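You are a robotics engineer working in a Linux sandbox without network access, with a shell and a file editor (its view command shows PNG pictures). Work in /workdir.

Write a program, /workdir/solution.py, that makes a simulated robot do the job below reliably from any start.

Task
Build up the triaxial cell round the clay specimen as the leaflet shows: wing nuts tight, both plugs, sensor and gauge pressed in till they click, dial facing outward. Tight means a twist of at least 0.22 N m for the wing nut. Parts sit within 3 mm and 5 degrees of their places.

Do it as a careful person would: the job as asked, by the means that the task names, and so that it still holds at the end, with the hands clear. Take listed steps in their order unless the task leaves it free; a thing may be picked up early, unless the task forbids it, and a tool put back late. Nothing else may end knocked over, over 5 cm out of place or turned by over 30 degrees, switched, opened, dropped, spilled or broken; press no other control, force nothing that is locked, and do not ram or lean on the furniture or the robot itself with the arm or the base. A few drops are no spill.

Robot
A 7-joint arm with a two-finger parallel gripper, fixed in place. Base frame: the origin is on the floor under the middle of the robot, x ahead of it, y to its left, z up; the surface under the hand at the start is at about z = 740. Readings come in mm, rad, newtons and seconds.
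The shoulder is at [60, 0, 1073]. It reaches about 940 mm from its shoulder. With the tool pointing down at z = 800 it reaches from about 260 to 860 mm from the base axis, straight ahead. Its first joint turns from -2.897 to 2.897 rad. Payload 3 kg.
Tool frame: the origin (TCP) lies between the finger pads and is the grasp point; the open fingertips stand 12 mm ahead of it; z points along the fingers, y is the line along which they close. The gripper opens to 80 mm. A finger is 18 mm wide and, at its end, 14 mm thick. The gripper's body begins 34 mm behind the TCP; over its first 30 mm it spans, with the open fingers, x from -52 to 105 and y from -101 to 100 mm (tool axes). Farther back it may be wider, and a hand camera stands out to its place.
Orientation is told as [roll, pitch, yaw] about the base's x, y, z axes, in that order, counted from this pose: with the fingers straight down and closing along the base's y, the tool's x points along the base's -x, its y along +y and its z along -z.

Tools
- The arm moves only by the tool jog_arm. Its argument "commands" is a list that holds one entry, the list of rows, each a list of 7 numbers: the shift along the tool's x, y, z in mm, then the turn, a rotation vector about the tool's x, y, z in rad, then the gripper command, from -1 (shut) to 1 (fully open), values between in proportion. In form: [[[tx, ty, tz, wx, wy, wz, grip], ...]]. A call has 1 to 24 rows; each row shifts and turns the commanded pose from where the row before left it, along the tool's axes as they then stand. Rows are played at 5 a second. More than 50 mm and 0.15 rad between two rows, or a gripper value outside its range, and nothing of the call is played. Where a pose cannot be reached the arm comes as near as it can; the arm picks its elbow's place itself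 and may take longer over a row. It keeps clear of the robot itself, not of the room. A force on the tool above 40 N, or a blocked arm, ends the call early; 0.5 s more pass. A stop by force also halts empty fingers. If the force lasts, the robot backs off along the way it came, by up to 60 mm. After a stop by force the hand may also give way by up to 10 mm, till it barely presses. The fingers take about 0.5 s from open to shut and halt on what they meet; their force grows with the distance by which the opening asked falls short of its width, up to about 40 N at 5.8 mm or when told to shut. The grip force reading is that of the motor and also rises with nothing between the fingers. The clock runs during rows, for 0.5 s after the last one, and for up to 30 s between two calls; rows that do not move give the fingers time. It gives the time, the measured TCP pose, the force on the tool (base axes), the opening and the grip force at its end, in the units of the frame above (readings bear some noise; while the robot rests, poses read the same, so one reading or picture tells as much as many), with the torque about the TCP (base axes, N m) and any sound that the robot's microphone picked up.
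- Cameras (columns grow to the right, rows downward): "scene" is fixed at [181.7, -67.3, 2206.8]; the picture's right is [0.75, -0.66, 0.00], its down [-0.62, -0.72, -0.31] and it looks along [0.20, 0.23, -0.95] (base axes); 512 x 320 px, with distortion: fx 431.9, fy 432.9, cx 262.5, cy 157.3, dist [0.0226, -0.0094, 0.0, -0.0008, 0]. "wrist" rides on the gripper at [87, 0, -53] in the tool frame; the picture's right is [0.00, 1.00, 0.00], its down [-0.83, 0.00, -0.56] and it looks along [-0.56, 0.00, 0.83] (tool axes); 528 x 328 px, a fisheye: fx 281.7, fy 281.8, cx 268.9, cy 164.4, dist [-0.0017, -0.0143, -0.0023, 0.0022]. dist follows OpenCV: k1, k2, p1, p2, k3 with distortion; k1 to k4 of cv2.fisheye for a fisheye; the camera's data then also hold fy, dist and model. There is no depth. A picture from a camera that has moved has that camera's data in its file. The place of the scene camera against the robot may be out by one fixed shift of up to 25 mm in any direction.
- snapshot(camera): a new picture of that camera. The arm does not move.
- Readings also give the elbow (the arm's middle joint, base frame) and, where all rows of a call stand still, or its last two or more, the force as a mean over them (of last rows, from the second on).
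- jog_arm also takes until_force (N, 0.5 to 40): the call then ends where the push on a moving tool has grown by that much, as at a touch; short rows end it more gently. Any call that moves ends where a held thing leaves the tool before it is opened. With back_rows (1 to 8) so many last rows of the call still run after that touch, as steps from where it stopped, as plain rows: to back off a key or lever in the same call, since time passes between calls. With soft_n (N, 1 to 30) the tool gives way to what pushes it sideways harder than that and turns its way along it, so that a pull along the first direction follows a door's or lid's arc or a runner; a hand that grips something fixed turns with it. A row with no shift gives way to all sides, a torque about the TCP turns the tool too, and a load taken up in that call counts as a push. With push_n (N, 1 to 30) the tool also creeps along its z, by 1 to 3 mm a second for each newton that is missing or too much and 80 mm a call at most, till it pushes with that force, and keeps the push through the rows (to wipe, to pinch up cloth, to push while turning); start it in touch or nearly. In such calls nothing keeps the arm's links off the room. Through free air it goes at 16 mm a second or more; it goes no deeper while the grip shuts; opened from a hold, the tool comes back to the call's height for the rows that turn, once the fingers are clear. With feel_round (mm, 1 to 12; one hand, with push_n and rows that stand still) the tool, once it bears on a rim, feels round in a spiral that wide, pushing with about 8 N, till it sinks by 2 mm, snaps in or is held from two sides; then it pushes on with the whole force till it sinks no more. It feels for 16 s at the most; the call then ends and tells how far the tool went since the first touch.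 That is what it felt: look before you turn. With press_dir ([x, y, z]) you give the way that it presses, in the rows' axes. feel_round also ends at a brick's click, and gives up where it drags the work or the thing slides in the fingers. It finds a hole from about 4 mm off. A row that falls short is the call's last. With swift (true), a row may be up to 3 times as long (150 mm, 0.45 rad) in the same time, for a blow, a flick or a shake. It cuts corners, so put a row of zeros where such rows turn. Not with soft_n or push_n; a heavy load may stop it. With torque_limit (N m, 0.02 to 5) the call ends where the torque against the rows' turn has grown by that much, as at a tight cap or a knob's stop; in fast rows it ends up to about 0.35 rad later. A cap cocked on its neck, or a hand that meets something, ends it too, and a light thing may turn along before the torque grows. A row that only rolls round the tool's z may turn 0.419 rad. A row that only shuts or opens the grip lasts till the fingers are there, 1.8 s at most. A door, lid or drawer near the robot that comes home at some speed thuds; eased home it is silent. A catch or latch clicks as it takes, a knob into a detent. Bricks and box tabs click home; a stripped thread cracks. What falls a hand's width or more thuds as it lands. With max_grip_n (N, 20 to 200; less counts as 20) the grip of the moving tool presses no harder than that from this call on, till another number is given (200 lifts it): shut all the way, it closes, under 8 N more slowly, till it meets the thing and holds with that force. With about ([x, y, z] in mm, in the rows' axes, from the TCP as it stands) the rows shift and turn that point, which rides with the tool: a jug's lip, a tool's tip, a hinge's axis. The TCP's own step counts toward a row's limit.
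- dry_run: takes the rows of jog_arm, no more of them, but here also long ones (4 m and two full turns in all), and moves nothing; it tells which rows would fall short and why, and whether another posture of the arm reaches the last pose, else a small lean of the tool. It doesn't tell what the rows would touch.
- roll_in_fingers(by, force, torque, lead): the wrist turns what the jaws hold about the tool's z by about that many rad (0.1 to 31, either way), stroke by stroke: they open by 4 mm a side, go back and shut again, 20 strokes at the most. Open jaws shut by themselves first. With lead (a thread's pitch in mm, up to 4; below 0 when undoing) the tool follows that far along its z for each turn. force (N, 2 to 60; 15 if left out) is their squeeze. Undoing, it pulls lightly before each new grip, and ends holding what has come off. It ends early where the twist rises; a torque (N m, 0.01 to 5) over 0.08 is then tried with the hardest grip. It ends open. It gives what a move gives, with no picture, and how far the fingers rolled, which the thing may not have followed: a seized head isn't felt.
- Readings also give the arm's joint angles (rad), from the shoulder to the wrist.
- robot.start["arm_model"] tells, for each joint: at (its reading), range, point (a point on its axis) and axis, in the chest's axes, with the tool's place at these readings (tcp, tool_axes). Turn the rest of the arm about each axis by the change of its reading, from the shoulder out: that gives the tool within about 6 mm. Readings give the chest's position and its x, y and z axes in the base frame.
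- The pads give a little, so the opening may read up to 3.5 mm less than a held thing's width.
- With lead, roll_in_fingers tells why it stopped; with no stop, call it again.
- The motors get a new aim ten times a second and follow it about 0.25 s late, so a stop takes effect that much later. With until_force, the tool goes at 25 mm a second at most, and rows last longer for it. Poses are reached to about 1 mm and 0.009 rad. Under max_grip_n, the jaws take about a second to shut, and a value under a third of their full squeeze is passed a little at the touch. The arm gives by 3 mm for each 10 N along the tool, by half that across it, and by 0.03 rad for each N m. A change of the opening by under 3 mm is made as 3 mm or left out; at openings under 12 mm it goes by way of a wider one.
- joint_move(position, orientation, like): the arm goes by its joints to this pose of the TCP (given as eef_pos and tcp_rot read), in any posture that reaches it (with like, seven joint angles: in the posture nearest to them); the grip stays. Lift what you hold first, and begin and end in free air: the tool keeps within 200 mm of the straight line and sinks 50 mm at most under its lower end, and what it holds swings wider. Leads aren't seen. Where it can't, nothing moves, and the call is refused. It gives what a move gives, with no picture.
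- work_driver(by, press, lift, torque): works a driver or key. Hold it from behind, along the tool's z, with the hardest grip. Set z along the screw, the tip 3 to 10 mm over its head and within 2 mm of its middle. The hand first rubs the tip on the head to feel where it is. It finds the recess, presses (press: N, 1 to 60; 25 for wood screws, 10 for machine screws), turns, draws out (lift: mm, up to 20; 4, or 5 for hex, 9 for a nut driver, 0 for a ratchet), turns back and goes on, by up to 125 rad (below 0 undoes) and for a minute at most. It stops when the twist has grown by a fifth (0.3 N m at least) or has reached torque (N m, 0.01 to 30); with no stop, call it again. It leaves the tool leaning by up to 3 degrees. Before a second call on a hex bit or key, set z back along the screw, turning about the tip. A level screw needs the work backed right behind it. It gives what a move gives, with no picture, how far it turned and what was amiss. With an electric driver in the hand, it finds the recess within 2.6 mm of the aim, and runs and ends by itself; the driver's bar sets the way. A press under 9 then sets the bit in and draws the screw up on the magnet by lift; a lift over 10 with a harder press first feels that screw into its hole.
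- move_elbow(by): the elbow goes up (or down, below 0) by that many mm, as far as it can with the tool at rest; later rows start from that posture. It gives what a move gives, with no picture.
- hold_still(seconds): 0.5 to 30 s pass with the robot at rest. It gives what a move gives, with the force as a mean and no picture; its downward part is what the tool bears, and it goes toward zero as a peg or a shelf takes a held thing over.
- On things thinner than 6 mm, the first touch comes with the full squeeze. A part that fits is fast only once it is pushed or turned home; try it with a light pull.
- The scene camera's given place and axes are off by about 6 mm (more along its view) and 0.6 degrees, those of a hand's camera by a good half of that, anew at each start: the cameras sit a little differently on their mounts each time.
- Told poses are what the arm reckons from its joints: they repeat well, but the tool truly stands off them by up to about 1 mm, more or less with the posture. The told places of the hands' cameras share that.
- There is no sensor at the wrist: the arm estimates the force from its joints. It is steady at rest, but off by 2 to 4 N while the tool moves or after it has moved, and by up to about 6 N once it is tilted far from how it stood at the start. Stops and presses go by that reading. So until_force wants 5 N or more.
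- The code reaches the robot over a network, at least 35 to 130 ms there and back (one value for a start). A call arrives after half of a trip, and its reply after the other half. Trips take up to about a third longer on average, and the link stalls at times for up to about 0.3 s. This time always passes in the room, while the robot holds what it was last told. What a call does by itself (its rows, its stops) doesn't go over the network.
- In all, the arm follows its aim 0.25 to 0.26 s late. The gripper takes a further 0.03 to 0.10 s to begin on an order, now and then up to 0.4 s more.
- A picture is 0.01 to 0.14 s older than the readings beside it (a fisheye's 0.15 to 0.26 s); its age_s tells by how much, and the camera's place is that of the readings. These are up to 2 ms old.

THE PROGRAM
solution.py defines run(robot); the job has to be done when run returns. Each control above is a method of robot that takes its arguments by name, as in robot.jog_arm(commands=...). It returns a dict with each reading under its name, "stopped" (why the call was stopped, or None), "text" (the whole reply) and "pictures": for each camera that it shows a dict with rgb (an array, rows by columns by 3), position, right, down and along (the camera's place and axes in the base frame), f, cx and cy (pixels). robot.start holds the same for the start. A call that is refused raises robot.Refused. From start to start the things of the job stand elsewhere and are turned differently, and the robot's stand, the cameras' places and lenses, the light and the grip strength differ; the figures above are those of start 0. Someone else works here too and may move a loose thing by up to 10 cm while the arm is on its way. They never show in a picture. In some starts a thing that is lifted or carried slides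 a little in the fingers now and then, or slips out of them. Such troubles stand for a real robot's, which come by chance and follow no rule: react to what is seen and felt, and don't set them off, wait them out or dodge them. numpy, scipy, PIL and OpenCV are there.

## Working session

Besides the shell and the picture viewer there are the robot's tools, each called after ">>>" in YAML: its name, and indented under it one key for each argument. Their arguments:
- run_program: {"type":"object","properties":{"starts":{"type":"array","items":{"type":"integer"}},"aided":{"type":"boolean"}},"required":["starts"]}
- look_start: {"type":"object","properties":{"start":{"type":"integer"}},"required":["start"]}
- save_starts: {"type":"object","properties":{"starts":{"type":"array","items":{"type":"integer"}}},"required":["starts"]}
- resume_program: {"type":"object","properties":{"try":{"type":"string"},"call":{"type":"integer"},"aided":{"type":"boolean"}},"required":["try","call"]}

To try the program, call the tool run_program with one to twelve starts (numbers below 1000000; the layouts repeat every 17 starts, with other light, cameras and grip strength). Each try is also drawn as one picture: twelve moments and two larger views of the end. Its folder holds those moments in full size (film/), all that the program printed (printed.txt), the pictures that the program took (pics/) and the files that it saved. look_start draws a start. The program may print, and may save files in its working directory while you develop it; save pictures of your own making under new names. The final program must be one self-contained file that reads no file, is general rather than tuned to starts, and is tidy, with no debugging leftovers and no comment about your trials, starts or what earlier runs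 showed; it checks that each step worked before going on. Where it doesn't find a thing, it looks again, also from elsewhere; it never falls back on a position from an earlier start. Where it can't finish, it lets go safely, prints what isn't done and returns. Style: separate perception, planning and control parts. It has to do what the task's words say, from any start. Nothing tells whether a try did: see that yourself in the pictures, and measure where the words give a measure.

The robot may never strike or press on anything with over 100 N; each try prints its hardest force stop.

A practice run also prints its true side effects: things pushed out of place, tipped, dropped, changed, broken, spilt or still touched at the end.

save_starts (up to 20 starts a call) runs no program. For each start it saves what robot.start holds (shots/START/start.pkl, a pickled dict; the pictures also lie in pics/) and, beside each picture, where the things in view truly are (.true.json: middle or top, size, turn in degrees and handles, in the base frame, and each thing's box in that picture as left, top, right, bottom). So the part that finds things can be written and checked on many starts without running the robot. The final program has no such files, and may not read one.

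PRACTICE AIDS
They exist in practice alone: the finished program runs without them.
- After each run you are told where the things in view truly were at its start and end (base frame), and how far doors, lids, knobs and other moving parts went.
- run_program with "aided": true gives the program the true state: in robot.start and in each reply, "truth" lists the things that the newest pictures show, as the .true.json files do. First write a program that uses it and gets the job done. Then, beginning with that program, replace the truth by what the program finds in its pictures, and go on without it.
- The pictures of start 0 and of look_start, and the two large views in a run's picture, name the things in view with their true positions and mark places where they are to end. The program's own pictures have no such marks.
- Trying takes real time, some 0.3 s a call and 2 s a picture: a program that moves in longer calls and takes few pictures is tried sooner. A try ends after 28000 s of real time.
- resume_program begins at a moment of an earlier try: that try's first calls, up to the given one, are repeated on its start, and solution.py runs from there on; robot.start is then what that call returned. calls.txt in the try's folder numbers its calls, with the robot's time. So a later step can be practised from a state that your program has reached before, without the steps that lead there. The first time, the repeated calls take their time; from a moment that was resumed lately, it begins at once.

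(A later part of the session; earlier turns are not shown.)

```bash
cd /workdir && cat src/s00_header.py src/s10_geometry.py src/s20_parts.py src/s25_hand.py
```

```text
"""Builds up a triaxial cell round a clay specimen, as its leaflet shows."""

import contextlib
import functools
import itertools
import math

import cv2
import numpy as np
from scipy.spatial import ConvexHull
from scipy.spatial.transform import Rotation


# ============================================================================
# Geometry: frames and simple solids (mm, rad)
# ============================================================================

X_AXIS, Y_AXIS, UP = np.eye(3)


def unit(v):
    v = np.asarray(v, float)
    return v / (np.linalg.norm(v, axis=-1, keepdims=True) + 1e-12)


def wrap(angle, period=2 * math.pi):
    return (angle + period / 2) % period - period / 2


def frame(place=(0, 0, 0), axes=None):
    T = np.eye(4)
    T[:3, 3] = place
    if axes is not None:
        T[:3, :3] = axes
    return T


def shift(x=0.0, y=0.0, z=0.0):
    return frame((x, y, z))


def turn(vector):
    return frame(axes=cv2.Rodrigues(np.asarray(vector, float))[0])


def turn_x(angle):
    return turn((angle, 0, 0))


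def turn_y(angle):
    return turn((0, angle, 0))


def turn_z(angle):
    return turn((0, 0, angle))


def inverse(T):
    return frame(-T[:3, :3].T @ T[:3, 3], T[:3, :3].T)


def apply(T, points):
    return np.asarray(points, float) @ T[:3, :3].T + T[:3, 3]


def turn_vector(R):
    return Rotation.from_matrix(R[:3, :3]).as_rotvec()


def angle_between(a, b):
    return math.acos(float(np.clip(unit(a) @ unit(b), -1, 1)))


def heading(vector):
    return math.atan2(vector[1], vector[0])


def nudged(T, twist):
    """T shifted by twist[:3] and turned about its own origin by twist[3:], in base axes."""
    return frame(T[:3, 3] + twist[:3], turn(twist[3:])[:3, :3] @ T[:3, :3])


def raised(T, height):
    return shift(z=height) @ T


def between(A, B, share):
    """The pose that lies this share of the straight way from A to B."""
    rotation = turn_vector(A[:3, :3].T @ B[:3, :3])
    axes = Rotation.from_matrix(A[:3, :3]) * Rotation.from_rotvec(share * rotation)
    return frame(A[:3, 3] + share * (B[:3, 3] - A[:3, 3]), axes.as_matrix())


def gap(A, B):
    """Distance and angle between two poses."""
    return (float(np.linalg.norm(A[:3, 3] - B[:3, 3])),
            float(np.linalg.norm(turn_vector(A[:3, :3].T @ B[:3, :3]))))


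def circle(count):
    angles = (np.arange(count) + 0.5) * 2 * math.pi / count
    return np.c_[np.cos(angles), np.sin(angles), np.zeros(count)]


def disk(radius):
    size = int(radius + 0.5)
    return (np.hypot(*np.mgrid[-size:size + 1, -size:size + 1]) <= radius + 0.3).astype(np.uint8)


def midpoints(a, b, spacing):
    count = max(1, round(np.linalg.norm(np.subtract(b, a)) / spacing))
    return np.add(a, np.outer((np.arange(count) + 0.5) / count, np.subtract(b, a)))


def slab_span(offset, slope, low, high):
    """Range of t in which low <= offset + t * slope <= high."""
    slope = np.where(np.abs(slope) < 1e-9, 1e-9, slope)
    first, second = (low - offset) / slope, (high - offset) / slope
    return np.minimum(first, second), np.maximum(first, second)


def round_span(origins, rays, radius):
    """Range of t in which |origin + t * ray| <= radius."""
    a = (rays * rays).sum(-1) + 1e-12
    b = (origins * rays).sum(-1)
    disc = b * b - a * ((origins * origins).sum(-1) - radius ** 2)
    root = np.sqrt(np.maximum(disc, 0))
    return np.where(disc > 0, (-b - root) / a, np.inf), (-b + root) / a


class Rod:
    """A solid cylinder along the z of its frame."""

    def __init__(self, radius, low, high, at=None, paint=None):
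        self.radius, self.low, self.high, self.paint = radius, low, high, paint
        self.at = np.eye(4) if at is None else at
        self.into = inverse(self.at)

    def distance(self, points):
        p = apply(self.into, points)
        side = np.hypot(p[..., 0], p[..., 1]) - self.radius
        ends = np.maximum(self.low - p[..., 2], p[..., 2] - self.high)
        return np.hypot(np.maximum(side, 0), np.maximum(ends, 0)) + np.minimum(np.maximum(side, ends), 0)

    def span(self, origins, rays, inset):
        o, d = apply(self.into, origins), rays @ self.at[:3, :3]
        near, far = round_span(o[..., :2], d[..., :2], self.radius - inset)
        enter, leave = slab_span(o[..., 2], d[..., 2], self.low + inset, self.high - inset)
        return np.maximum(near, enter), np.minimum(far, leave)

    def skin(self, spacing):
        levels = np.linspace(self.low, self.high, 2 + int((self.high - self.low) / spacing))
        rings = [(self.radius, z) for z in levels]
        rings += [(r, z) for r in np.arange(self.radius - spacing, 0, -spacing) for z in (self.low, self.high)]
        return apply(self.at, np.vstack([r * circle(6 + int(6.3 * r / spacing)) + z * UP for r, z in rings]))


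class Prism:
    """A convex polygon (counter-clockwise) drawn out along the z of its frame."""

    def __init__(self, corners, low, high, at=None, paint=None):
        self.corners = np.c_[np.asarray(corners, float), np.zeros(len(corners))]
        self.low, self.high, self.paint = low, high, paint
        self.at = np.eye(4) if at is None else at
        self.into = inverse(self.at)
        self.sides = unit(np.cross(np.roll(self.corners, -1, 0) - self.corners, UP))
        self.normals = np.vstack([self.sides, UP, -UP])
        self.offsets = np.r_[(self.sides * self.corners).sum(1), high, -low]

    def distance(self, points):
        return (apply(self.into, points) @ self.normals.T - self.offsets).max(-1)

    def span(self, origins, rays, inset):
        room = self.offsets - inset - apply(self.into, origins) @ self.normals.T
        slope = rays @ self.at[:3, :3] @ self.normals.T
        t = room / np.where(np.abs(slope) < 1e-9, 1e-9, slope)
        return np.where(slope < -1e-9, t, -np.inf).max(-1), np.where(slope >= -1e-9, t, np.inf).min(-1)

    def skin(self, spacing):
        rim = np.vstack([self.corners] + [midpoints(a, b, spacing) for a, b
                                          in zip(self.corners, np.roll(self.corners, -1, 0))])
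        levels = np.linspace(self.low, self.high, 2 + int((self.high - self.low) / spacing))
        low, high = self.corners.min(0), self.corners.max(0)
        grid = np.mgrid[low[0]:high[0]:spacing, low[1]:high[1]:spacing, 0:1].reshape(3, -1).T
        lid = grid[(grid @ self.sides.T <= self.offsets[:-2]).all(1)]
        return apply(self.at, np.vstack([lid + self.low * UP, lid + self.high * UP] + [rim + z * UP for z in levels]))

    def creases(self, spacing):
        rows = []
        for k, (a, b) in enumerate(zip(self.corners, np.roll(self.corners, -1, 0))):
            for z, cap in ((self.low, -UP), (self.high, UP)):
                rows += [(p + z * UP, unit(b - a), self.sides[k], cap, RIDGE) for p in midpoints(a, b, spacing)]
            kind = RIDGE if self.sides[k] @ self.sides[k - 1] < 0.7 else SMOOTH
            rows += [(p, UP, self.sides[k], self.sides[k - 1], kind)
                     for p in midpoints(a + self.low * UP, a + self.high * UP, spacing)]
        return rows

    def spots(self, spacing):
        """Points on the faces, away from their edges, with the faces' normals."""
        low, high = self.corners.min(0), self.corners.max(0)
        grid = np.mgrid[low[0]:high[0]:spacing, low[1]:high[1]:spacing, 0:1].reshape(3, -1).T
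        lid = grid[(grid @ self.sides.T <= self.offsets[:-2] - 1.5).all(1)]
        return [(p + z * UP, normal) for p in lid for z, normal in ((self.low, -UP), (self.high, UP))]

    def solids(self):
        return [self]

    def horizon(self, eye, spacing):
        return []


def block(x, y, z, at=None, paint=None):
    """A box from three (low, high) pairs."""
    return Prism([(x[0], y[0]), (x[1], y[0]), (x[1], y[1]), (x[0], y[1])], z[0], z[1], at, paint)


RIDGE, GROOVE, SMOOTH = range(3)


class Turned:
    """A body of revolution from its (radius, z) profile, with the material on the left."""

    def __init__(self, profile, at=None, paint=None, solid=True):
        self.profile, self.paint, self.solid = np.asarray(profile, float), paint, solid
        self.at = np.eye(4) if at is None else at
        steps = unit(np.diff(self.profile, axis=0))
        self.normals = np.c_[steps[:, 1], -steps[:, 0]]

    def creases(self, spacing):
        rows = []
        for (radius, z), before, after in zip(self.profile[1:-1], self.normals[:-1], self.normals[1:]):
            kind = RIDGE if before[0] * after[1] - before[1] * after[0] >= 0 else GROOVE
            for out in circle(max(12, round(2 * math.pi * radius / spacing))):
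                rows.append((radius * out + z * UP, np.cross(UP, out), before[0] * out + before[1] * UP,
                             after[0] * out + after[1] * UP, kind))
        return rows

    def spots(self, spacing):
        return [(radius * out + z * UP, normal[0] * out + normal[1] * UP)
                for a, b, normal in zip(self.profile, self.profile[1:], self.normals) if np.linalg.norm(b - a) > 3
                for radius, z in midpoints(a, b, spacing) for out in circle(2 + int(6.3 * radius / spacing))]

    def barrels(self):
        return [(a[0], a[1], b[1]) for a, b in zip(self.profile, self.profile[1:]) if a[0] == b[0] and b[1] > a[1]]

    def solids(self):
        return [Rod(r, low, high, self.at, self.paint) for r, low, high in self.barrels()] if self.solid else []

    def horizon(self, eye, spacing):
        """The lines along which the sight grazes the barrels: (points, direction) in this body's frame."""
        lines, away = [], max(math.hypot(eye[0], eye[1]), 1e-6)
        for radius, low, high in self.barrels():
            if away > radius and high - low > 2.5:
                for side in (-1, 1):
                    angle = heading(eye) + side * math.acos(radius / away)
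                    foot = radius * np.array([math.cos(angle), math.sin(angle), 0])
                    points = midpoints(foot + low * UP, foot + high * UP, spacing)
                    lines.append((points, np.tile(UP, (len(points), 1))))
        return lines


class Ball:
    """A sphere round the origin of its frame."""

    def __init__(self, radius, paint=None):
        self.radius, self.paint, self.at = radius, paint, np.eye(4)

    def distance(self, points):
        return np.linalg.norm(points, axis=-1) - self.radius

    def span(self, origins, rays, inset):
        return round_span(origins, rays, self.radius - inset)

    def skin(self, spacing):
        return np.vstack([self.radius * (math.cos(a) * circle(16) + math.sin(a) * UP) for a in np.linspace(-1.5, 1.5, 9)])

    def creases(self, spacing):
        return []

    def spots(self, spacing):
        return [(point, unit(point)) for point in self.skin(spacing) if point[2] > 0.75 * self.radius]

    def solids(self):
        return [self]

    def horizon(self, eye, spacing):
        """A polished ball vanishes where it mirrors the bench. What shows is the line where it mirrors the horizon."""
        normals = unit(unit(eye) + circle(24))
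        return [(self.radius * normals, unit(np.roll(normals, -1, 0) - np.roll(normals, 1, 0)))]


class Mark(Turned):
    """A circle on a face that looks along z: a hole's rim or a painted spot."""

    def __init__(self, radius, z, at=None, paint=None):
        super().__init__([(radius + 0.01, z), (radius, z), (0, z)], at, paint, solid=False)
        self.bulk = Rod(radius + 1, z - 0.5, z + 0.5, at)


class Shape:
    """A rigid thing made of pieces. It tells which edges show from a place and how far points are from it."""

    def __init__(self, pieces, spacing=2.0, hull=None):
        self.pieces, self.spacing = pieces, spacing
        self.solids = [solid for piece in pieces for solid in piece.solids()]
        self.hull = hull or self.solids
        marks = [piece for piece in pieces if isinstance(piece, Mark)]
        rows = [(apply(piece.at, p), *(np.array([t, a, b]) @ piece.at[:3, :3].T), kind)
                for piece in pieces for p, t, a, b, kind in piece.creases(spacing)]
        self.creases = [np.array(column) for column in zip(*rows)]
        rows = [(apply(piece.at, p), piece.at[:3, :3] @ normal, piece.paint)
                for piece in pieces if piece.paint for p, normal in piece.spots(1.5 * spacing)
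                if not any(mark is not piece and mark.bulk.distance(apply(piece.at, p)) < 0 for mark in marks)]
        self.spots = [np.array(column) for column in zip(*rows)]
        self.skin = np.vstack([solid.skin(min(3.0, 1.3 * spacing)) for solid in self.hull])
        self.lumps = [solid.skin(2 * spacing) for solid in self.hull]
        self.middle = (self.skin.min(0) + self.skin.max(0)) / 2
        self.size = float(np.linalg.norm(self.skin - self.middle, axis=1).max())

    def distance(self, points):
        return np.min([solid.distance(points) for solid in self.hull], axis=0)

    def hides(self, points, eye, inset=0.35):
        hidden = np.zeros(len(points), bool)
        for solid in self.solids:
            enter, leave = solid.span(points, eye - points, inset)
            hidden |= (enter < leave) & (leave > 0) & (enter < 1)
        return hidden

    def outline(self, eye):
        """Points on the edges that show from the eye, and the edges' directions, in the shape's frame."""
        points, tangents = [], []
        if self.creases:
            p, t, first, second, kind = self.creases
            facing = (((eye - p) * first).sum(1) > 0).astype(int) + (((eye - p) * second).sum(1) > 0)
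            shows = np.choose(kind, [facing > 0, facing == 2, facing == 1])
            points.append(p[shows])
            tangents.append(t[shows])
        for piece in self.pieces:
            for p, t in piece.horizon(apply(inverse(piece.at), eye), self.spacing):
                points.append(apply(piece.at, p))
                tangents.append(t @ piece.at[:3, :3].T)
        points, tangents = np.vstack(points), np.vstack(tangents)
        shows = ~self.hides(points, eye)
        return points[shows], tangents[shows]

    def coat(self, eye):
        """Painted points that face the eye, and their paints."""
        points, normals, paints = self.spots
        shows = ((unit(eye - points) * normals).sum(1) > 0.45) & ~self.hides(points, eye)
        return points[shows], paints[shows]
# ============================================================================
# The kit: shapes and sizes. A part's z is up when it is fitted, and 0 is its foot.
# ============================================================================

TABLE_Z = 740.0
PLATE_TOP, BOSS_TOP, PEDESTAL_TOP, ROD_TOP, PORT_TOP = 22.0, 34.0, 50.0, 193.0, 38.0
ROD_PLACES = [(x * 53.03, y * 53.03) for x, y in ((1, 1), (-1, -1), (-1, 1), (1, -1))]
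PORT_PLACES = {"red plug": (55.0, -116.0), "gauge": (0.0, -116.0), "sensor": (-55.0, -116.0)}
HEAD_UNDER, HEAD_TOP, BUSH_TOP, VENT_PLACE = 6.0, 18.0, 46.0, (0.0, -37.0)
RING_THICK, DISC_THICK, WALL_HEIGHT = 5.0, 7.0, 145.0
RACK_TOP, RAIL_TOP = 24.0, 17.0
RACK_HOLES = [(-105.0, 6.4), (-55.0, 3.5), (-5.0, 4.5), (55.0, 4.5), (115.0, 4.5)]
ON_ITS_BACK = turn_x(math.pi / 2)
ACROSS = frame(axes=np.array([[0.0, 0.0, 1.0], [1.0, 0.0, 0.0], [0.0, 1.0, 0.0]]))


def drum(radius, low, high, paint, at=None):
    return Turned([(0, low), (radius, low), (radius, high), (0, high)], at, paint)


def knob(radius, low, high, bevel, paint, at=None):
    return Turned([(0, low), (radius, low), (radius, high - bevel), (radius - bevel, high), (0, high)], at, paint)


def tube(inner, outer, height, paint):
    return Turned([(inner, 0), (outer, 0), (outer, height), (inner, height), (inner, 0), (outer, 0)], None, paint, False)


class Pipe(Rod):
    """The bulk of a tube, for keeping clear of it."""

    def __init__(self, inner, outer, height):
        super().__init__(outer, 0, height)
        self.inner = inner

    def distance(self, points):
        return np.maximum(super().distance(points), self.inner - np.hypot(points[..., 0], points[..., 1]))

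    def skin(self, spacing):
        levels = np.linspace(0, self.high, 2 + int(self.high / 12))
        radii = np.linspace(self.inner, self.radius, 2 + int((self.radius - self.inner) / spacing))
        return np.vstack([r * circle(int(6.3 * r / spacing)) + z * UP for r in radii for z in levels])


def base_shape():
    pieces = [Turned([(88, 0), (88, PLATE_TOP - 2), (86, PLATE_TOP), (45, PLATE_TOP), (45, BOSS_TOP - 3), (42, BOSS_TOP),
                      (19, BOSS_TOP), (19, PEDESTAL_TOP - 1), (18, PEDESTAL_TOP), (0, PEDESTAL_TOP)], paint="grey"),
              block((-77.2, 77.2), (-140, -92.5), (0, 22.5), paint="grey")]
    pieces += [Turned([(3.9, PLATE_TOP), (3.9, ROD_TOP - 0.5), (0, ROD_TOP - 0.5)], shift(*place))
               for place in ROD_PLACES]
    for place, paint in zip(PORT_PLACES.values(), ("red", "black", "blue")):
        at = shift(*place)
        pieces += [Turned([(8.9, 22.5), (8.9, PORT_TOP - 0.3), (0, PORT_TOP - 0.3)], at, "brass"),
                   Mark(3.8, PORT_TOP - 0.3, at), Mark(15.85, 22.5, at, paint)]
    steps = [Rod(86, 0, PLATE_TOP), Rod(42, 0, BOSS_TOP), Rod(18, 0, PEDESTAL_TOP)]
    return Shape(pieces, 3.0, hull=steps + [solid for piece in pieces for solid in piece.solids()])


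def head_shape():
    corners = [(x * 54 + 11.8 * math.cos(a), y * 54 + 11.8 * math.sin(a))
               for k, (x, y) in enumerate(((1, 1), (-1, 1), (-1, -1), (1, -1)))
               for a in np.linspace(0, math.pi / 2, 6) + k * math.pi / 2]
    plate = Prism(corners, HEAD_UNDER, HEAD_TOP, paint="blue")
    bush = Turned([(17, HEAD_TOP), (16, HEAD_TOP), (16, BUSH_TOP), (0, BUSH_TOP)], paint="brass")
    holes = [Mark(4.3, HEAD_TOP, shift(*place)) for place in ROD_PLACES]
    holes += [Mark(5.8, BUSH_TOP), Mark(2.95, HEAD_TOP, shift(*VENT_PLACE))]
    return Shape([plate, bush] + holes, 2.5, hull=[plate, Rod(46, 0, HEAD_UNDER)] + bush.solids())


def nut_shape():
    wing = [(8, 1.8), (9.9, 1.8), (22.8, 12.4), (22.5, 21.2), (19.8, 23.8), (12.9, 22.9), (8.1, 12)]
    wings = [Prism(wing, -2.1, 2.1, turn_z(a) @ ON_ITS_BACK, "grey") for a in (0, math.pi)]
    return Shape([drum(9.5, 0, 12, "grey"), Mark(4.5, 12), Mark(4.5, 0, turn_x(math.pi))] + wings, 1.5)


def hexagon(radius, low, high, paint):
    return Prism([(radius * math.cos(k * math.pi / 3), radius * math.sin(k * math.pi / 3)) for k in range(6)],
                 low, high, paint=paint)


def gauge_shape():
    """The dial looks along -y."""
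    case = Turned([(0, -11), (23, -11), (24.9, -9), (24.9, 9), (23, 11), (0, 11)], shift(z=53.6) @ ON_ITS_BACK, "black")
    stem, neck = drum(3.75, 0, 11, "brass"), hexagon(7.6, 11, 30, "brass")
    return Shape([stem, neck, case, Mark(21, 11, case.at, "white")], 1.5, hull=stem.solids() + [neck, Rod(25, -11, 11, case.at)])


def rack_shape():
    return Shape([block((-134.9, 134.9), (-25.9, 25.9), (0, RACK_TOP), paint="wood")]
                 + [Mark(radius, RACK_TOP, shift(x)) for x, radius in RACK_HOLES], 2.5)


def tray_shape():
    rails = [block((x - 3.9, x + 3.9), (-60, 60), (7.6, RAIL_TOP), paint="wood") for x in (25, 85)]
    return Shape([block((-119.9, 119.9), (-61.9, 61.9), (0, 7.6), paint="wood")] + rails, 3.0)


def leaflet_shape():
    """A card that stands like a tent and faces -y; the origin is the middle of its front foot."""
    sheet = block((-210, 210), (0, 297), (-2, 0), shift(z=3.6) @ turn_x(math.radians(60.3)), "white")
    return Shape([sheet], 6.0, hull=[Prism([(0, 0), (300, 0), (148, 263), (-1, 4)], -210, 210, ACROSS)])


SHAPES = {
    "base": base_shape(),
    "ring": Shape([tube(46.1, 56.9, RING_THICK, "red")], 3.0, hull=[Pipe(46, 57, RING_THICK)]),
    "disc": Shape([drum(19, 0, DISC_THICK, "white")]),
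    "specimen": Shape([drum(18.9, 0, 75.8, "wood")]),
    "cap": Shape([drum(18.9, 0, 20, "brass"), Mark(6.9, 20)]),
    "ball": Shape([Ball(7.0, "steel")]),
    "wall": Shape([tube(46.9, 52, WALL_HEIGHT, "glass")], 3.0, hull=[Pipe(47, 52, WALL_HEIGHT)]),
    "head": head_shape(),
    "nut": nut_shape(),
    "ram": Shape([drum(5.6, 0, 61, None), knob(11, 61, 76, 1.6, "grey")], 1.5),
    "vent plug": Shape([drum(2.5, 0, 8, "brass"), knob(7.95, 8, 26, 1.5, "yellow")], 1.2),
    "red plug": Shape([drum(3.75, 0, 11, "brass"), knob(9.5, 11, 37, 2, "red")], 1.5),
    "sensor": Shape([drum(3.75, 0, 11, "brass"), drum(7, 11, 20, None), knob(10.9, 20, 63.5, 2, "blue")], 1.5),
    "gauge": gauge_shape(),
    "holder": Shape([drum(15.6, 0, 12, "black"), drum(8.9, 12, 16, "black"), Mark(4.4, 16)]),
    "rack": rack_shape(),
    "tray": tray_shape(),
    "leaflet": leaflet_shape(),
}


class Thing:
    """One thing on the bench, with the pose it is believed to have."""

    def __init__(self, kind, pose):
        self.kind, self.shape, self.pose = kind, SHAPES[kind], pose
        self.merit, self.fitted, self.racked = 0.0, False, False

    @property
    def middle(self):
        return apply(self.pose, self.shape.middle)

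    @property
    def upright(self):
        return self.pose[2, 2] > 0.9

    @property
    def leaning(self):
        """Whether it lies propped on something or rolled onto one side."""
        return self.kind in ("nut", "gauge") and not self.upright and abs(self.pose[2, 1]) < 0.997
# ============================================================================
# The hand: its poses and its bulk, in the tool's frame
# ============================================================================

FINGERS_DOWN = frame(axes=np.diag([-1.0, 1.0, -1.0]))
TIP_AHEAD = 12.2
ALONGSIDE = frame(axes=np.array([[0.0, 1.0, 0.0], [0.0, 0.0, 1.0], [1.0, 0.0, 0.0]]))
FINGER_SOLIDS = [block((-9, 9), (0, 14.3), (-6.3, TIP_AHEAD)),
                 Prism([(7.5, -6), (17.5, -22), (25.5, -22), (14.5, -6)], -10.5, 10.5, ACROSS),
                 block((-10.5, 10.5), (17, 26), (-35, -22))]
FINGER_OUTLINE = [block((-9, 9), (0, 14.3), (-6.3, 9.4))] + FINGER_SOLIDS[1:]
HAND_SOLIDS = [Prism([(-34, -21), (-34, 21), (-95, 32), (-135, 32), (-135, -32), (-95, -32)], -104, 104, ALONGSIDE),
               block((-53, -25), (-18, 18), (-97, -56)),
               Prism([(-61, 91), (-82, 107), (-118, 30), (-106, 30)], -15, 15, ALONGSIDE),
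               Prism([(-50, 97), (-76, 114), (-97, 91), (-97, 70), (-63, 72)], -16, 16, ALONGSIDE),
               block((-37, 37), (-91, 0), (-162, -116)),
               Rod(46, -297, -116)]
WRIST_SOLIDS = [Rod(48, -125, 62, ON_ITS_BACK), block((-88, 0), (-46, 46), (-46, 54))]
FOREARM_SOLIDS = [block((-46, 46), (20, 120), (-260, 0)), Rod(68, -420, -200)]


def tool_pose(place, yaw, lean=0.0, roll=0.0):
    """Fingers down, the camera on the side away from the heading yaw; lean tips the fingers toward that heading."""
    return frame(place) @ turn_z(yaw) @ turn_x(roll) @ turn_y(-lean) @ FINGERS_DOWN


def pose_of(reading):
    return frame(reading["eef_pos"], Rotation.from_euler("xyz", reading["tcp_rot"]).as_matrix()) @ FINGERS_DOWN


def orientation_of(pose):
    return Rotation.from_matrix((pose @ FINGERS_DOWN)[:3, :3]).as_euler("xyz")


def cloud(solids, spacing):
    return np.vstack([solid.skin(spacing) for solid in solids])


def finger_points(opening):
    one = FINGER_POINTS + (0, opening / 2, 0)
    return np.vstack([one, one * (1, -1, 1)])


FINGER_POINTS, HAND_POINTS = cloud(FINGER_SOLIDS, 4.5), cloud(HAND_SOLIDS, 12.0)
FOREARM_POINTS, WRIST_POINTS = cloud(FOREARM_SOLIDS, 28.0), cloud(WRIST_SOLIDS, 20.0)
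```

```bash
cd /workdir && cat src/s30_picture.py src/s32_fit.py
```

```text
# ============================================================================
# Perception, 1: the wrist camera and its pictures
# ============================================================================

class Camera:
    """The wrist camera: its fisheye lens, its seat on the hand and the colour that it gives to grey."""

    def __init__(self, shot, tool):
        self.focal, self.centre = np.array([shot["f"], shot["fy"]]), np.array([shot["cx"], shot["cy"]])
        self.bend, self.size = np.r_[np.array(shot["dist"])[::-1], 1.0], np.array(shot["rgb"].shape[1::-1])
        axes = Rotation.from_matrix(np.c_[shot["right"], shot["down"], shot["along"]]).as_matrix()
        self.told = self.mount = inverse(tool) @ frame(shot["position"], axes)
        self.grey = np.median(shot["rgb"].reshape(-1, 3), axis=0).astype(np.float32)

    def pixels(self, points):
        """Where points, given in the camera's frame, show."""
        off_axis = np.hypot(points[..., 0], points[..., 1]) + 1e-9
        angle = np.arctan2(off_axis, points[..., 2])
        scale = angle * np.polyval(self.bend, np.minimum(angle, 1.3) ** 2) / off_axis
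        return points[..., :2] * scale[..., None] * self.focal + self.centre

    def rays(self, pixels):
        flat = (np.asarray(pixels, float) - self.centre) / self.focal
        bent = np.linalg.norm(flat, axis=-1, keepdims=True) + 1e-12
        angle = bent
        for _ in range(6):
            angle = bent / np.polyval(self.bend, angle ** 2)
        return np.concatenate([flat / bent * np.sin(angle), np.cos(angle)], -1)

    def tints(self, tones, standout):
        """Red, green and blue as logarithms against the bench's grey, and how much the place stands out."""
        return np.concatenate([np.log(np.maximum(np.exp(tones) - 17, 1) / (self.grey + 8)), standout[..., None]], -1)

    def hand_mask(self, opening):
        """Which pixels look past the hand."""
        mask = np.zeros(self.size[::-1], np.uint8)
        cv2.circle(mask, tuple(map(int, self.centre)), int(1.03 * self.focal[0]), 1, -1)
        for solid in FINGER_OUTLINE:
            for side in (1, -1):
                points = (solid.skin(4.0) + (0, opening / 2, 0)) * (1, side, 1)
                pixels = self.pixels(apply(inverse(self.mount), points))
                cv2.fillConvexPoly(mask, cv2.convexHull(np.rint(pixels).astype(np.int32)), 0)
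        return cv2.erode(mask, np.ones((7, 7), np.uint8), borderValue=0)


def sample(image, pixels, method=cv2.INTER_LINEAR):
    """The image's values at pixels given as an array of any shape."""
    flat = np.asarray(pixels, np.float32).reshape(-1, 2)
    padded = np.zeros((len(flat) // 512 + 1, 512, 2), np.float32)
    padded.reshape(-1, 2)[:len(flat)] = flat
    values = cv2.remap(image, padded, None, method, borderMode=cv2.BORDER_CONSTANT)
    return values.reshape((-1,) + image.shape[2:])[:len(flat)].reshape(np.shape(pixels)[:-1] + image.shape[2:])


def edge_field(tones, floor):
    """Edges as vectors of their doubled direction, about 1 long where they stand well over the floor."""
    dx, dy = (cv2.Sobel(tones, cv2.CV_32F, *order, scale=1 / 8) for order in ((1, 0), (0, 1)))
    xx, yy, xy = (cv2.transform(product, np.full((1, 3), 1 / 3)) for product in (dx * dx, dy * dy, dx * dy))
    return cv2.merge([(xx - yy) / (xx + yy + floor ** 2), 2 * xy / (xx + yy + floor ** 2)])


def doubled(normals):
    return np.stack([normals[..., 0] ** 2 - normals[..., 1] ** 2, 2 * normals[..., 0] * normals[..., 1]], -1)


# For each paint: log(red / green) and log(blue / green), how far they stray, and its lightness against the bench.
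PAINTS = {"red": (0.97, -0.17, 0.2, -3, 3), "blue": (-0.35, 0.5, 0.15, -3, 3), "yellow": (0.19, -1.25, 0.2, -3, 3),
          "brass": (0.21, -0.66, 0.1, -3, 3), "wood": (0.33, -0.38, 0.09, -3, 3), "grey": (0.0, 0.0, 0.09, -3, 3),
          "white": (0.04, -0.09, 0.1, 0.2, 3), "black": (0.0, 0.0, 0.15, -3, -0.3), "glass": (-0.07, 0.01, 0.03, -3, 3),
          "steel": (0.0, 0.0, 0.1, -3, 3)}


def likeness(tints, paint):
    """From 0 to 1, how much these tints look like the paint, which may be thinned with grey at its edges."""
    red, blue, stray, darkest, lightest = PAINTS[paint]
    light = tints[..., 1]
    a, b = tints[..., 0] - light, tints[..., 2] - light
    strength = np.clip((a * red + b * blue) / (red ** 2 + blue ** 2 + 1e-9), 0.7, 1.1)
    hue = np.exp(-((a - strength * red) ** 2 + (b - strength * blue) ** 2) / (2 * stray ** 2))
    shade = np.clip(0.5 + np.minimum(light - darkest, lightest - light) / 0.25, 0, 1)
    return hue * shade * (tints[..., 3] if paint == "steel" else 1)


class Picture:
    """One picture of the wrist camera, with the pose that the tool had and the thing that it held."""

    def __init__(self, camera, rgb, tool, opening, load=None):
        self.camera, self.tool, self.opening, self.load = camera, tool, opening, load
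        self.rgb = rgb
        self.tones = np.log(cv2.GaussianBlur(rgb.astype(np.float32), (0, 0), 0.7) + 25)
        self.floor = 0.012 + 3 * float(np.median(np.abs(np.diff(self.tones[::4], axis=1))))
        self.edges = edge_field(self.tones, self.floor)
        contrast = self.tones[..., 1] - np.log(cv2.medianBlur(np.ascontiguousarray(rgb[..., 1]), 71) + 25.0)
        self.standout = np.clip(np.maximum(contrast - 0.02, -contrast - 0.25) / 0.12, 0, 1).astype(np.float32)
        self.softened = {}

    def free(self):
        return self.camera.hand_mask(self.opening)

    @property
    def pose(self):
        return self.tool @ self.camera.mount

    @property
    def eye(self):
        return self.pose[:3, 3]

    def project(self, points):
        return self.camera.pixels(apply(inverse(self.pose), points))

    def shows(self, pixels):
        return sample(self.free, pixels, cv2.INTER_NEAREST) > 0

    def tints_at(self, pixels):
        return self.camera.tints(sample(self.tones, pixels), sample(self.standout, pixels))

    def grain(self, point):
        """How many millimetres a pixel spans at the point."""
        return float(np.linalg.norm(self.eye - point) / self.camera.focal[0])

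    def soft_edges(self, pixels):
        """The edges, spread over about so many pixels."""
        width = max(1, round(2 * pixels)) / 2
        if width not in self.softened:
            self.softened[width] = cv2.GaussianBlur(self.edges * self.free[..., None], (0, 0), width)
        return self.softened[width]

    def slopes(self, points):
        """How the pixels of the points move as the points move along x, y and z."""
        pixels = self.project(points[:, None] + 0.05 * np.eye(4, 3))
        return np.swapaxes(pixels[:, :3] - pixels[:, 3:], 1, 2) / 0.05

    def edge_offsets(self, pixels, normals, reach):
        """How far along each normal the likeliest edge lies, and how clear it is."""
        steps = np.arange(-reach - 1, reach + 1.01, 0.5)
        line = pixels[:, None] + normals[:, None] * steps[:, None]
        along = normals[:, None, ::-1] * (-1, 1)
        profile = sum(sample(self.tones, line + side * along, cv2.INTER_CUBIC) for side in (-1, 0, 1)) / 3
        slope = np.sqrt(((profile[:, 2:] - profile[:, :-2]) ** 2).mean(2))
        before, middle, after, steps = slope[:, :-2], slope[:, 1:-1], slope[:, 2:], steps[2:-2]
        merit = np.sqrt(middle) * (middle >= np.maximum(before, after)) * np.exp(-(steps / reach) ** 2)
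        best = np.arange(len(pixels)), merit.argmax(1)
        a, b, c = before[best], middle[best], after[best]
        offsets = steps[best[1]] + 0.25 * np.clip((a - c) / (a - 2 * b + c - 1e-9), -1, 1)
        return offsets, (merit[best] > 0) * b ** 2 / (b ** 2 + self.floor ** 2)
# ============================================================================
# Perception, 2: fitting shapes to the edges in pictures
# ============================================================================

# How far a thing may lie from where it was thought to be: along x, y and z in mm, then about them in rad.
ON_A_LEVEL = np.array([30.0, 30.0, 1e-3, 1e-5, 1e-5, 1.0])
ANYHOW = np.array([30.0, 30.0, 2.0, 0.3, 0.3, 1.0])
ON_A_ROD = np.array([0.1, 0.1, 3.0, 1e-5, 1e-5, 1.0])
BETWEEN_THE_PADS = np.array([1.0, 0.3, 1.0, 0.005, 0.1, 0.005])


class Outline:
    """The edges of a thing, as far as they should show in a picture."""

    def __init__(self, picture, thing, others=()):
        self.picture = picture
        points, tangents = thing.shape.outline(apply(inverse(thing.pose), picture.eye))
        points, tangents = apply(thing.pose, points), tangents @ thing.pose[:3, :3].T
        pixels = picture.project(points)
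        shows = picture.shows(pixels) & ~hidden(points, picture, thing, others)
        self.share = float(shows.mean()) if len(shows) else 0.0
        self.measure(points[shows], tangents[shows])

    def measure(self, points, tangents):
        self.points, self.pixels = points, self.picture.project(points)
        self.flow = self.picture.slopes(points)
        self.normals = unit(np.einsum("nij,nj->ni", self.flow, tangents))[:, ::-1] * (-1, 1)
        self.slopes = np.einsum("ni,nij->nj", self.normals, self.flow)

    def agreement(self, pixels=None):
        """For each point, up to 1 where the picture has an edge that runs the same way."""
        return (sample(self.picture.edges, self.pixels if pixels is None else pixels) * doubled(self.normals)).sum(-1)

    def runs(self):
        """The root of the agreement on each short run of the outline, which may lie a little off as a whole."""
        if not len(self.points):
            return np.zeros(0)
        slack = min(1.3, 0.6 / self.picture.grain(self.points[0])) * np.vstack([np.zeros(3), circle(8)])[:, None, :2]
        firsts = np.arange(0, len(self.points), 8)
        runs = np.add.reduceat(self.agreement(self.pixels + slack), firsts, axis=1) / 8
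        runs = np.sign(runs) * np.sqrt(np.abs(runs))
        return runs[runs.sum(1).argmax()]

    def comb(self, shifts, blur):
        """The summed agreement for each of many small shifts of the thing, with the edges blurred by so many mm."""
        if not len(self.points):
            return np.zeros(len(shifts))
        every = slice(None, None, 1 + len(self.points) // 150)
        edges = self.picture.soft_edges(blur / self.picture.grain(self.points.mean(0)))
        pixels = self.pixels[every] + np.einsum("nij,mj->mni", self.flow[every], shifts)
        return (sample(edges, pixels) * doubled(self.normals[every])).sum(-1).mean(1) * len(self.points)

    def leverage(self, pivot):
        """How far each point moves across its edge, in pixels, for a shift of the thing and a turn about the pivot."""
        return np.c_[self.slopes, np.cross(self.points - pivot, self.slopes)]


class FingerOutline(Outline):
    """The edges of the two fingers."""

    LINES = [((8.8, 9.3, 7), (8.8, 9.3, -4)), ((8.8, 14.25, 7), (8.8, 14.25, -4)), ((8.8, 2, 9.4), (8.8, 13.2, 9.4)),
             ((9.55, 16.2, -8), (9.55, 23.4, -19)), ((9.55, 8.5, -8), (9.55, 15.6, -19)), ((6, 7.9, -6.2), (-6, 7.9, -6.2))]

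    def __init__(self, picture):
        self.picture = picture
        rows = [((p + (0, picture.opening / 2, 0)) * side, unit(np.subtract(b, a)) * side)
                for side in ((1, 1, 1), (1, -1, 1)) for a, b in self.LINES for p in midpoints(a, b, 1.1)]
        points, tangents = map(np.array, zip(*rows))
        self.measure(apply(picture.tool, points), tangents @ picture.tool[:3, :3].T)


def hidden(points, picture, thing, others):
    """Which points of the thing lie behind one of the others, or behind what the hand holds."""
    eye = picture.eye
    behind, sight = np.zeros(len(points), bool), thing.middle - eye
    for other in [*others, picture.load or thing]:
        nearest = eye + sight * np.clip((other.middle - eye) @ sight / (sight @ sight), 0, 1)
        if other is not thing and np.linalg.norm(other.middle - nearest) < other.shape.size + thing.shape.size:
            into = inverse(other.pose)
            behind |= other.shape.hides(apply(into, points), apply(into, eye))
    return behind


def robust_step(rows, offsets, weights, reach, stiffness, pull):
    """The change that best explains the offsets, when stray ones count little and a prior pulls on it."""
    change = np.zeros(len(pull))
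    for _ in range(4):
        trust = 2.5 * weights / (1 + ((offsets - rows @ change) / max(0.5, reach / 3)) ** 2) ** 2
        change = np.linalg.solve(rows.T @ (rows * trust[:, None]) + stiffness, rows.T @ (trust * offsets) + stiffness @ pull)
    return change


def twist_between(A, B):
    return np.r_[B[:3, 3] - A[:3, 3], turn_vector(B[:3, :3] @ A[:3, :3].T)]


def settle(thing, pictures, others=(), spread=ON_A_LEVEL, axes=np.eye(3), reaches=(4, 3, 2, 1.5, 1.5)):
    """Moves the thing till its outline lies on the edges in the pictures."""
    into = np.kron(np.eye(2), axes.T) / spread[:, None]
    centred = frame(thing.shape.middle)
    first = thing.pose @ centred
    for reach in reaches:
        outlines = [o for o in (Outline(picture, thing, others) for picture in pictures) if len(o.points)]
        if not outlines:
            break
        offsets, weights = np.hstack([o.picture.edge_offsets(o.pixels, o.normals, reach) for o in outlines])
        rows, now = np.vstack([o.leverage(thing.middle) for o in outlines]), thing.pose @ centred
        change = robust_step(rows, offsets, weights, reach, into.T @ into, twist_between(now, first))
        thing.pose = nudged(now, change) @ inverse(centred)
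    return thing


def comb(thing, pictures, others, turns, span, step, keep=1):
    """Tries the thing at all shifts within the span and at all these turns. Gives the best few, as new things."""
    steps = np.arange(-round(span / step), round(span / step) + 1) * step
    shifts = np.array([(x, y, 0) for x in steps for y in steps])
    trials, merits = [], []
    for angle in turns:
        trial = Thing(thing.kind, frame(thing.middle) @ turn_z(angle) @ frame(-thing.middle) @ thing.pose)
        outlines = [Outline(picture, trial, [other for other in others if other is not thing]) for picture in pictures]
        weights = [1 / picture.grain(thing.middle) for picture in pictures]
        merit = np.dot(weights, [outline.comb(shifts, 0.7 * step) for outline in outlines])
        merit /= 20 + np.dot(weights, [len(outline.points) for outline in outlines])
        trial.pose = frame(shifts[merit.argmax()]) @ trial.pose
        trials.append(trial)
        merits.append(merit.max())
    merits = np.array(merits)
    peaks = np.flatnonzero(merits >= np.maximum(np.roll(merits, 1), np.roll(merits, -1)))
    return [trials[k] for k in peaks[np.argsort(-merits[peaks])][:keep]]


def coat_in(picture, thing, others):
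    """The tints that the picture has where the thing's painted spots should show, and these spots' paints."""
    points, paints = thing.shape.coat(apply(inverse(thing.pose), picture.eye))
    points = apply(thing.pose, points)
    pixels = picture.project(points)
    shows = picture.shows(pixels) & ~hidden(points, picture, thing, others)
    return picture.tints_at(pixels[shows]), paints[shows]


class Evidence:
    """How well pictures bear out a thing's edges and its paints, each from 0 to 1, and how much of it they show.

    Faint edges all round count for more than one strong edge.
    """

    def __init__(self, thing, pictures, others=()):
        outlines = [Outline(picture, thing, others) for picture in pictures]
        self.seen, self.edges, self.paint = sum(outline.share for outline in outlines), 0.0, 0.0
        if self.seen > 0.1:
            runs = [outline.runs() for outline in outlines]
            weights = np.repeat([1 / picture.grain(thing.middle) for picture in pictures], list(map(len, runs)))
            self.edges = max(0.0, float(np.average(np.concatenate(runs), weights=weights))) ** 2
            tints, paints = map(np.concatenate, zip(*(coat_in(picture, thing, others) for picture in pictures)))
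            weights = {paint: (paints == paint).sum() ** 0.25 for paint in set(paints)}
            self.paint = sum(weight * float(likeness(tints[paints == paint], paint).mean())
                             for paint, weight in weights.items()) / (1e-6 + sum(weights.values()))

    @property
    def merit(self):
        return self.edges * (0.4 + 0.6 * self.paint) * min(1.0, self.seen / 1.5)


def tilted(thing, pictures, others):
    """The thing as it would be if it leaned on something, where the pictures clearly bear that out; else the thing."""
    best, merit = thing, 1.15 * Evidence(thing, pictures, others).merit
    others = [other for other in others if other is not thing]
    for roll in (-0.35, 0.0, 0.35):
        pose = thing.pose @ turn_z(roll)
        trial = Thing(thing.kind, raised(pose, TABLE_Z - apply(pose, thing.shape.skin)[:, 2].min()))
        trial = comb(trial, pictures[:3], others, (-0.25, 0.0, 0.25), 6, 1.5)[0]
        evidence = Evidence(settle(trial, pictures, others, ANYHOW, reaches=(4, 4, 3, 3, 2, 1.5)), pictures, others)
        lowest = apply(trial.pose, trial.shape.skin)[:, 2].min() - TABLE_Z
        if evidence.merit > merit and abs(lowest) < 2.5 and angle_between(trial.pose[2, :3], thing.pose[2, :3]) > 0.1:
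            best, merit = trial, evidence.merit
    return best


def fit_load(picture):
    """How the held part lies. It is taken to have slid or turned between the pads only where that clearly shows."""
    expected, tool, picture.load = picture.load, picture.tool, None
    shifts = np.mgrid[-10:10.1:1, 0:1, -8:14.1:1].reshape(3, -1).T @ tool[:3, :3].T
    combed = []
    for angle in np.linspace(-0.56, 0.56, 17):
        pose = tool @ turn_y(angle) @ inverse(tool) @ expected.pose
        outline = Outline(picture, Thing(expected.kind, pose))
        merits = outline.comb(shifts, 0.7) / (20 + len(outline.points))
        combed.append((merits.max(), frame(shifts[merits.argmax()]) @ pose))
    trials = [expected.pose] + [pose for _, pose in sorted(combed, key=lambda pair: -pair[0])[:5]]
    trials = [settle(Thing(expected.kind, pose), [picture], (), BETWEEN_THE_PADS, tool[:3, :3]) for pose in trials]
    for trial, favour in zip(trials, [1.3] + [1] * 5):
        trial.merit = favour * 1.5 * Evidence(trial, [picture]).merit
    best = max(trials, key=lambda trial: trial.merit)
    moved = np.linalg.norm(np.subtract(*(picture.project(apply(t.pose, best.shape.skin)) for t in (best, expected))), axis=1)
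    picture.load = best if best.merit > 0.25 and np.percentile(moved, 80) > 3.5 and best.kind != "ball" else expected
    return picture.load


def best_views(thing, pictures, count=4):
    """The pictures that show the thing largest and most from above."""
    def worth(picture):
        sight = picture.eye - thing.middle
        corners = apply(thing.pose, thing.shape.skin[::len(thing.shape.skin) // 12])
        return picture.shows(picture.project(corners)).mean() * sight[2] / (sight @ sight)
    return [picture for picture in sorted(pictures, key=worth)[:-count - 1:-1] if worth(picture) > 0]


def align_fingers(camera, pictures):
    """A first correction of the camera's seat: the shift that lays the fingers' outlines on their edges."""
    shifts = np.mgrid[-12:12.1:0.75, -12:12.1:0.75, -14:14.1:2].reshape(3, -1).T
    merit = -0.001 * (shifts ** 2).sum(1)
    for picture in pictures:
        outline = FingerOutline(picture)
        seen = camera.pixels(apply(inverse(picture.pose), outline.points) - shifts[:, None])
        merit += outline.agreement(seen).mean(1)
    camera.mount = camera.mount @ frame(shifts[merit.argmax()])


def calibrate(camera, finger_pictures, sightings, things, reaches=(4, 3, 2, 1.5, 1.5)):
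    """Finds the camera's seat on the hand, together with the places of things seen in several pictures."""
    spread = np.r_[[4.0] * 3, [0.01] * 3, np.tile(ON_A_LEVEL, len(sightings))]
    for reach in reaches:
        seen = [(FingerOutline(picture), None) for picture in finger_pictures]
        seen += [(Outline(picture, thing, things), k) for k, (thing, views) in enumerate(sightings) for picture in views]
        blocks, found = [], []
        for outline, k in seen:
            rows, pose = np.zeros((len(outline.points), len(spread))), outline.picture.pose
            rows[:, :6] = -outline.leverage(pose[:3, 3]) @ np.kron(np.eye(2), pose[:3, :3])
            if k is not None:
                rows[:, 6 * k + 6:6 * k + 12] = outline.leverage(sightings[k][0].pose[:3, 3])
            blocks.append(rows)
            found.append(outline.picture.edge_offsets(outline.pixels, outline.normals, reach))
        pull = np.r_[twist_between(np.eye(4), inverse(camera.mount) @ camera.told), np.zeros(len(spread) - 6)]
        change = robust_step(np.vstack(blocks), *np.hstack(found), reach, np.diag(spread ** -2.0), pull).reshape(-1, 6)
        camera.mount = camera.mount @ nudged(np.eye(4), change[0])
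        for (thing, _), twist in zip(sightings, change[1:]):
            thing.pose = nudged(thing.pose, twist)
```

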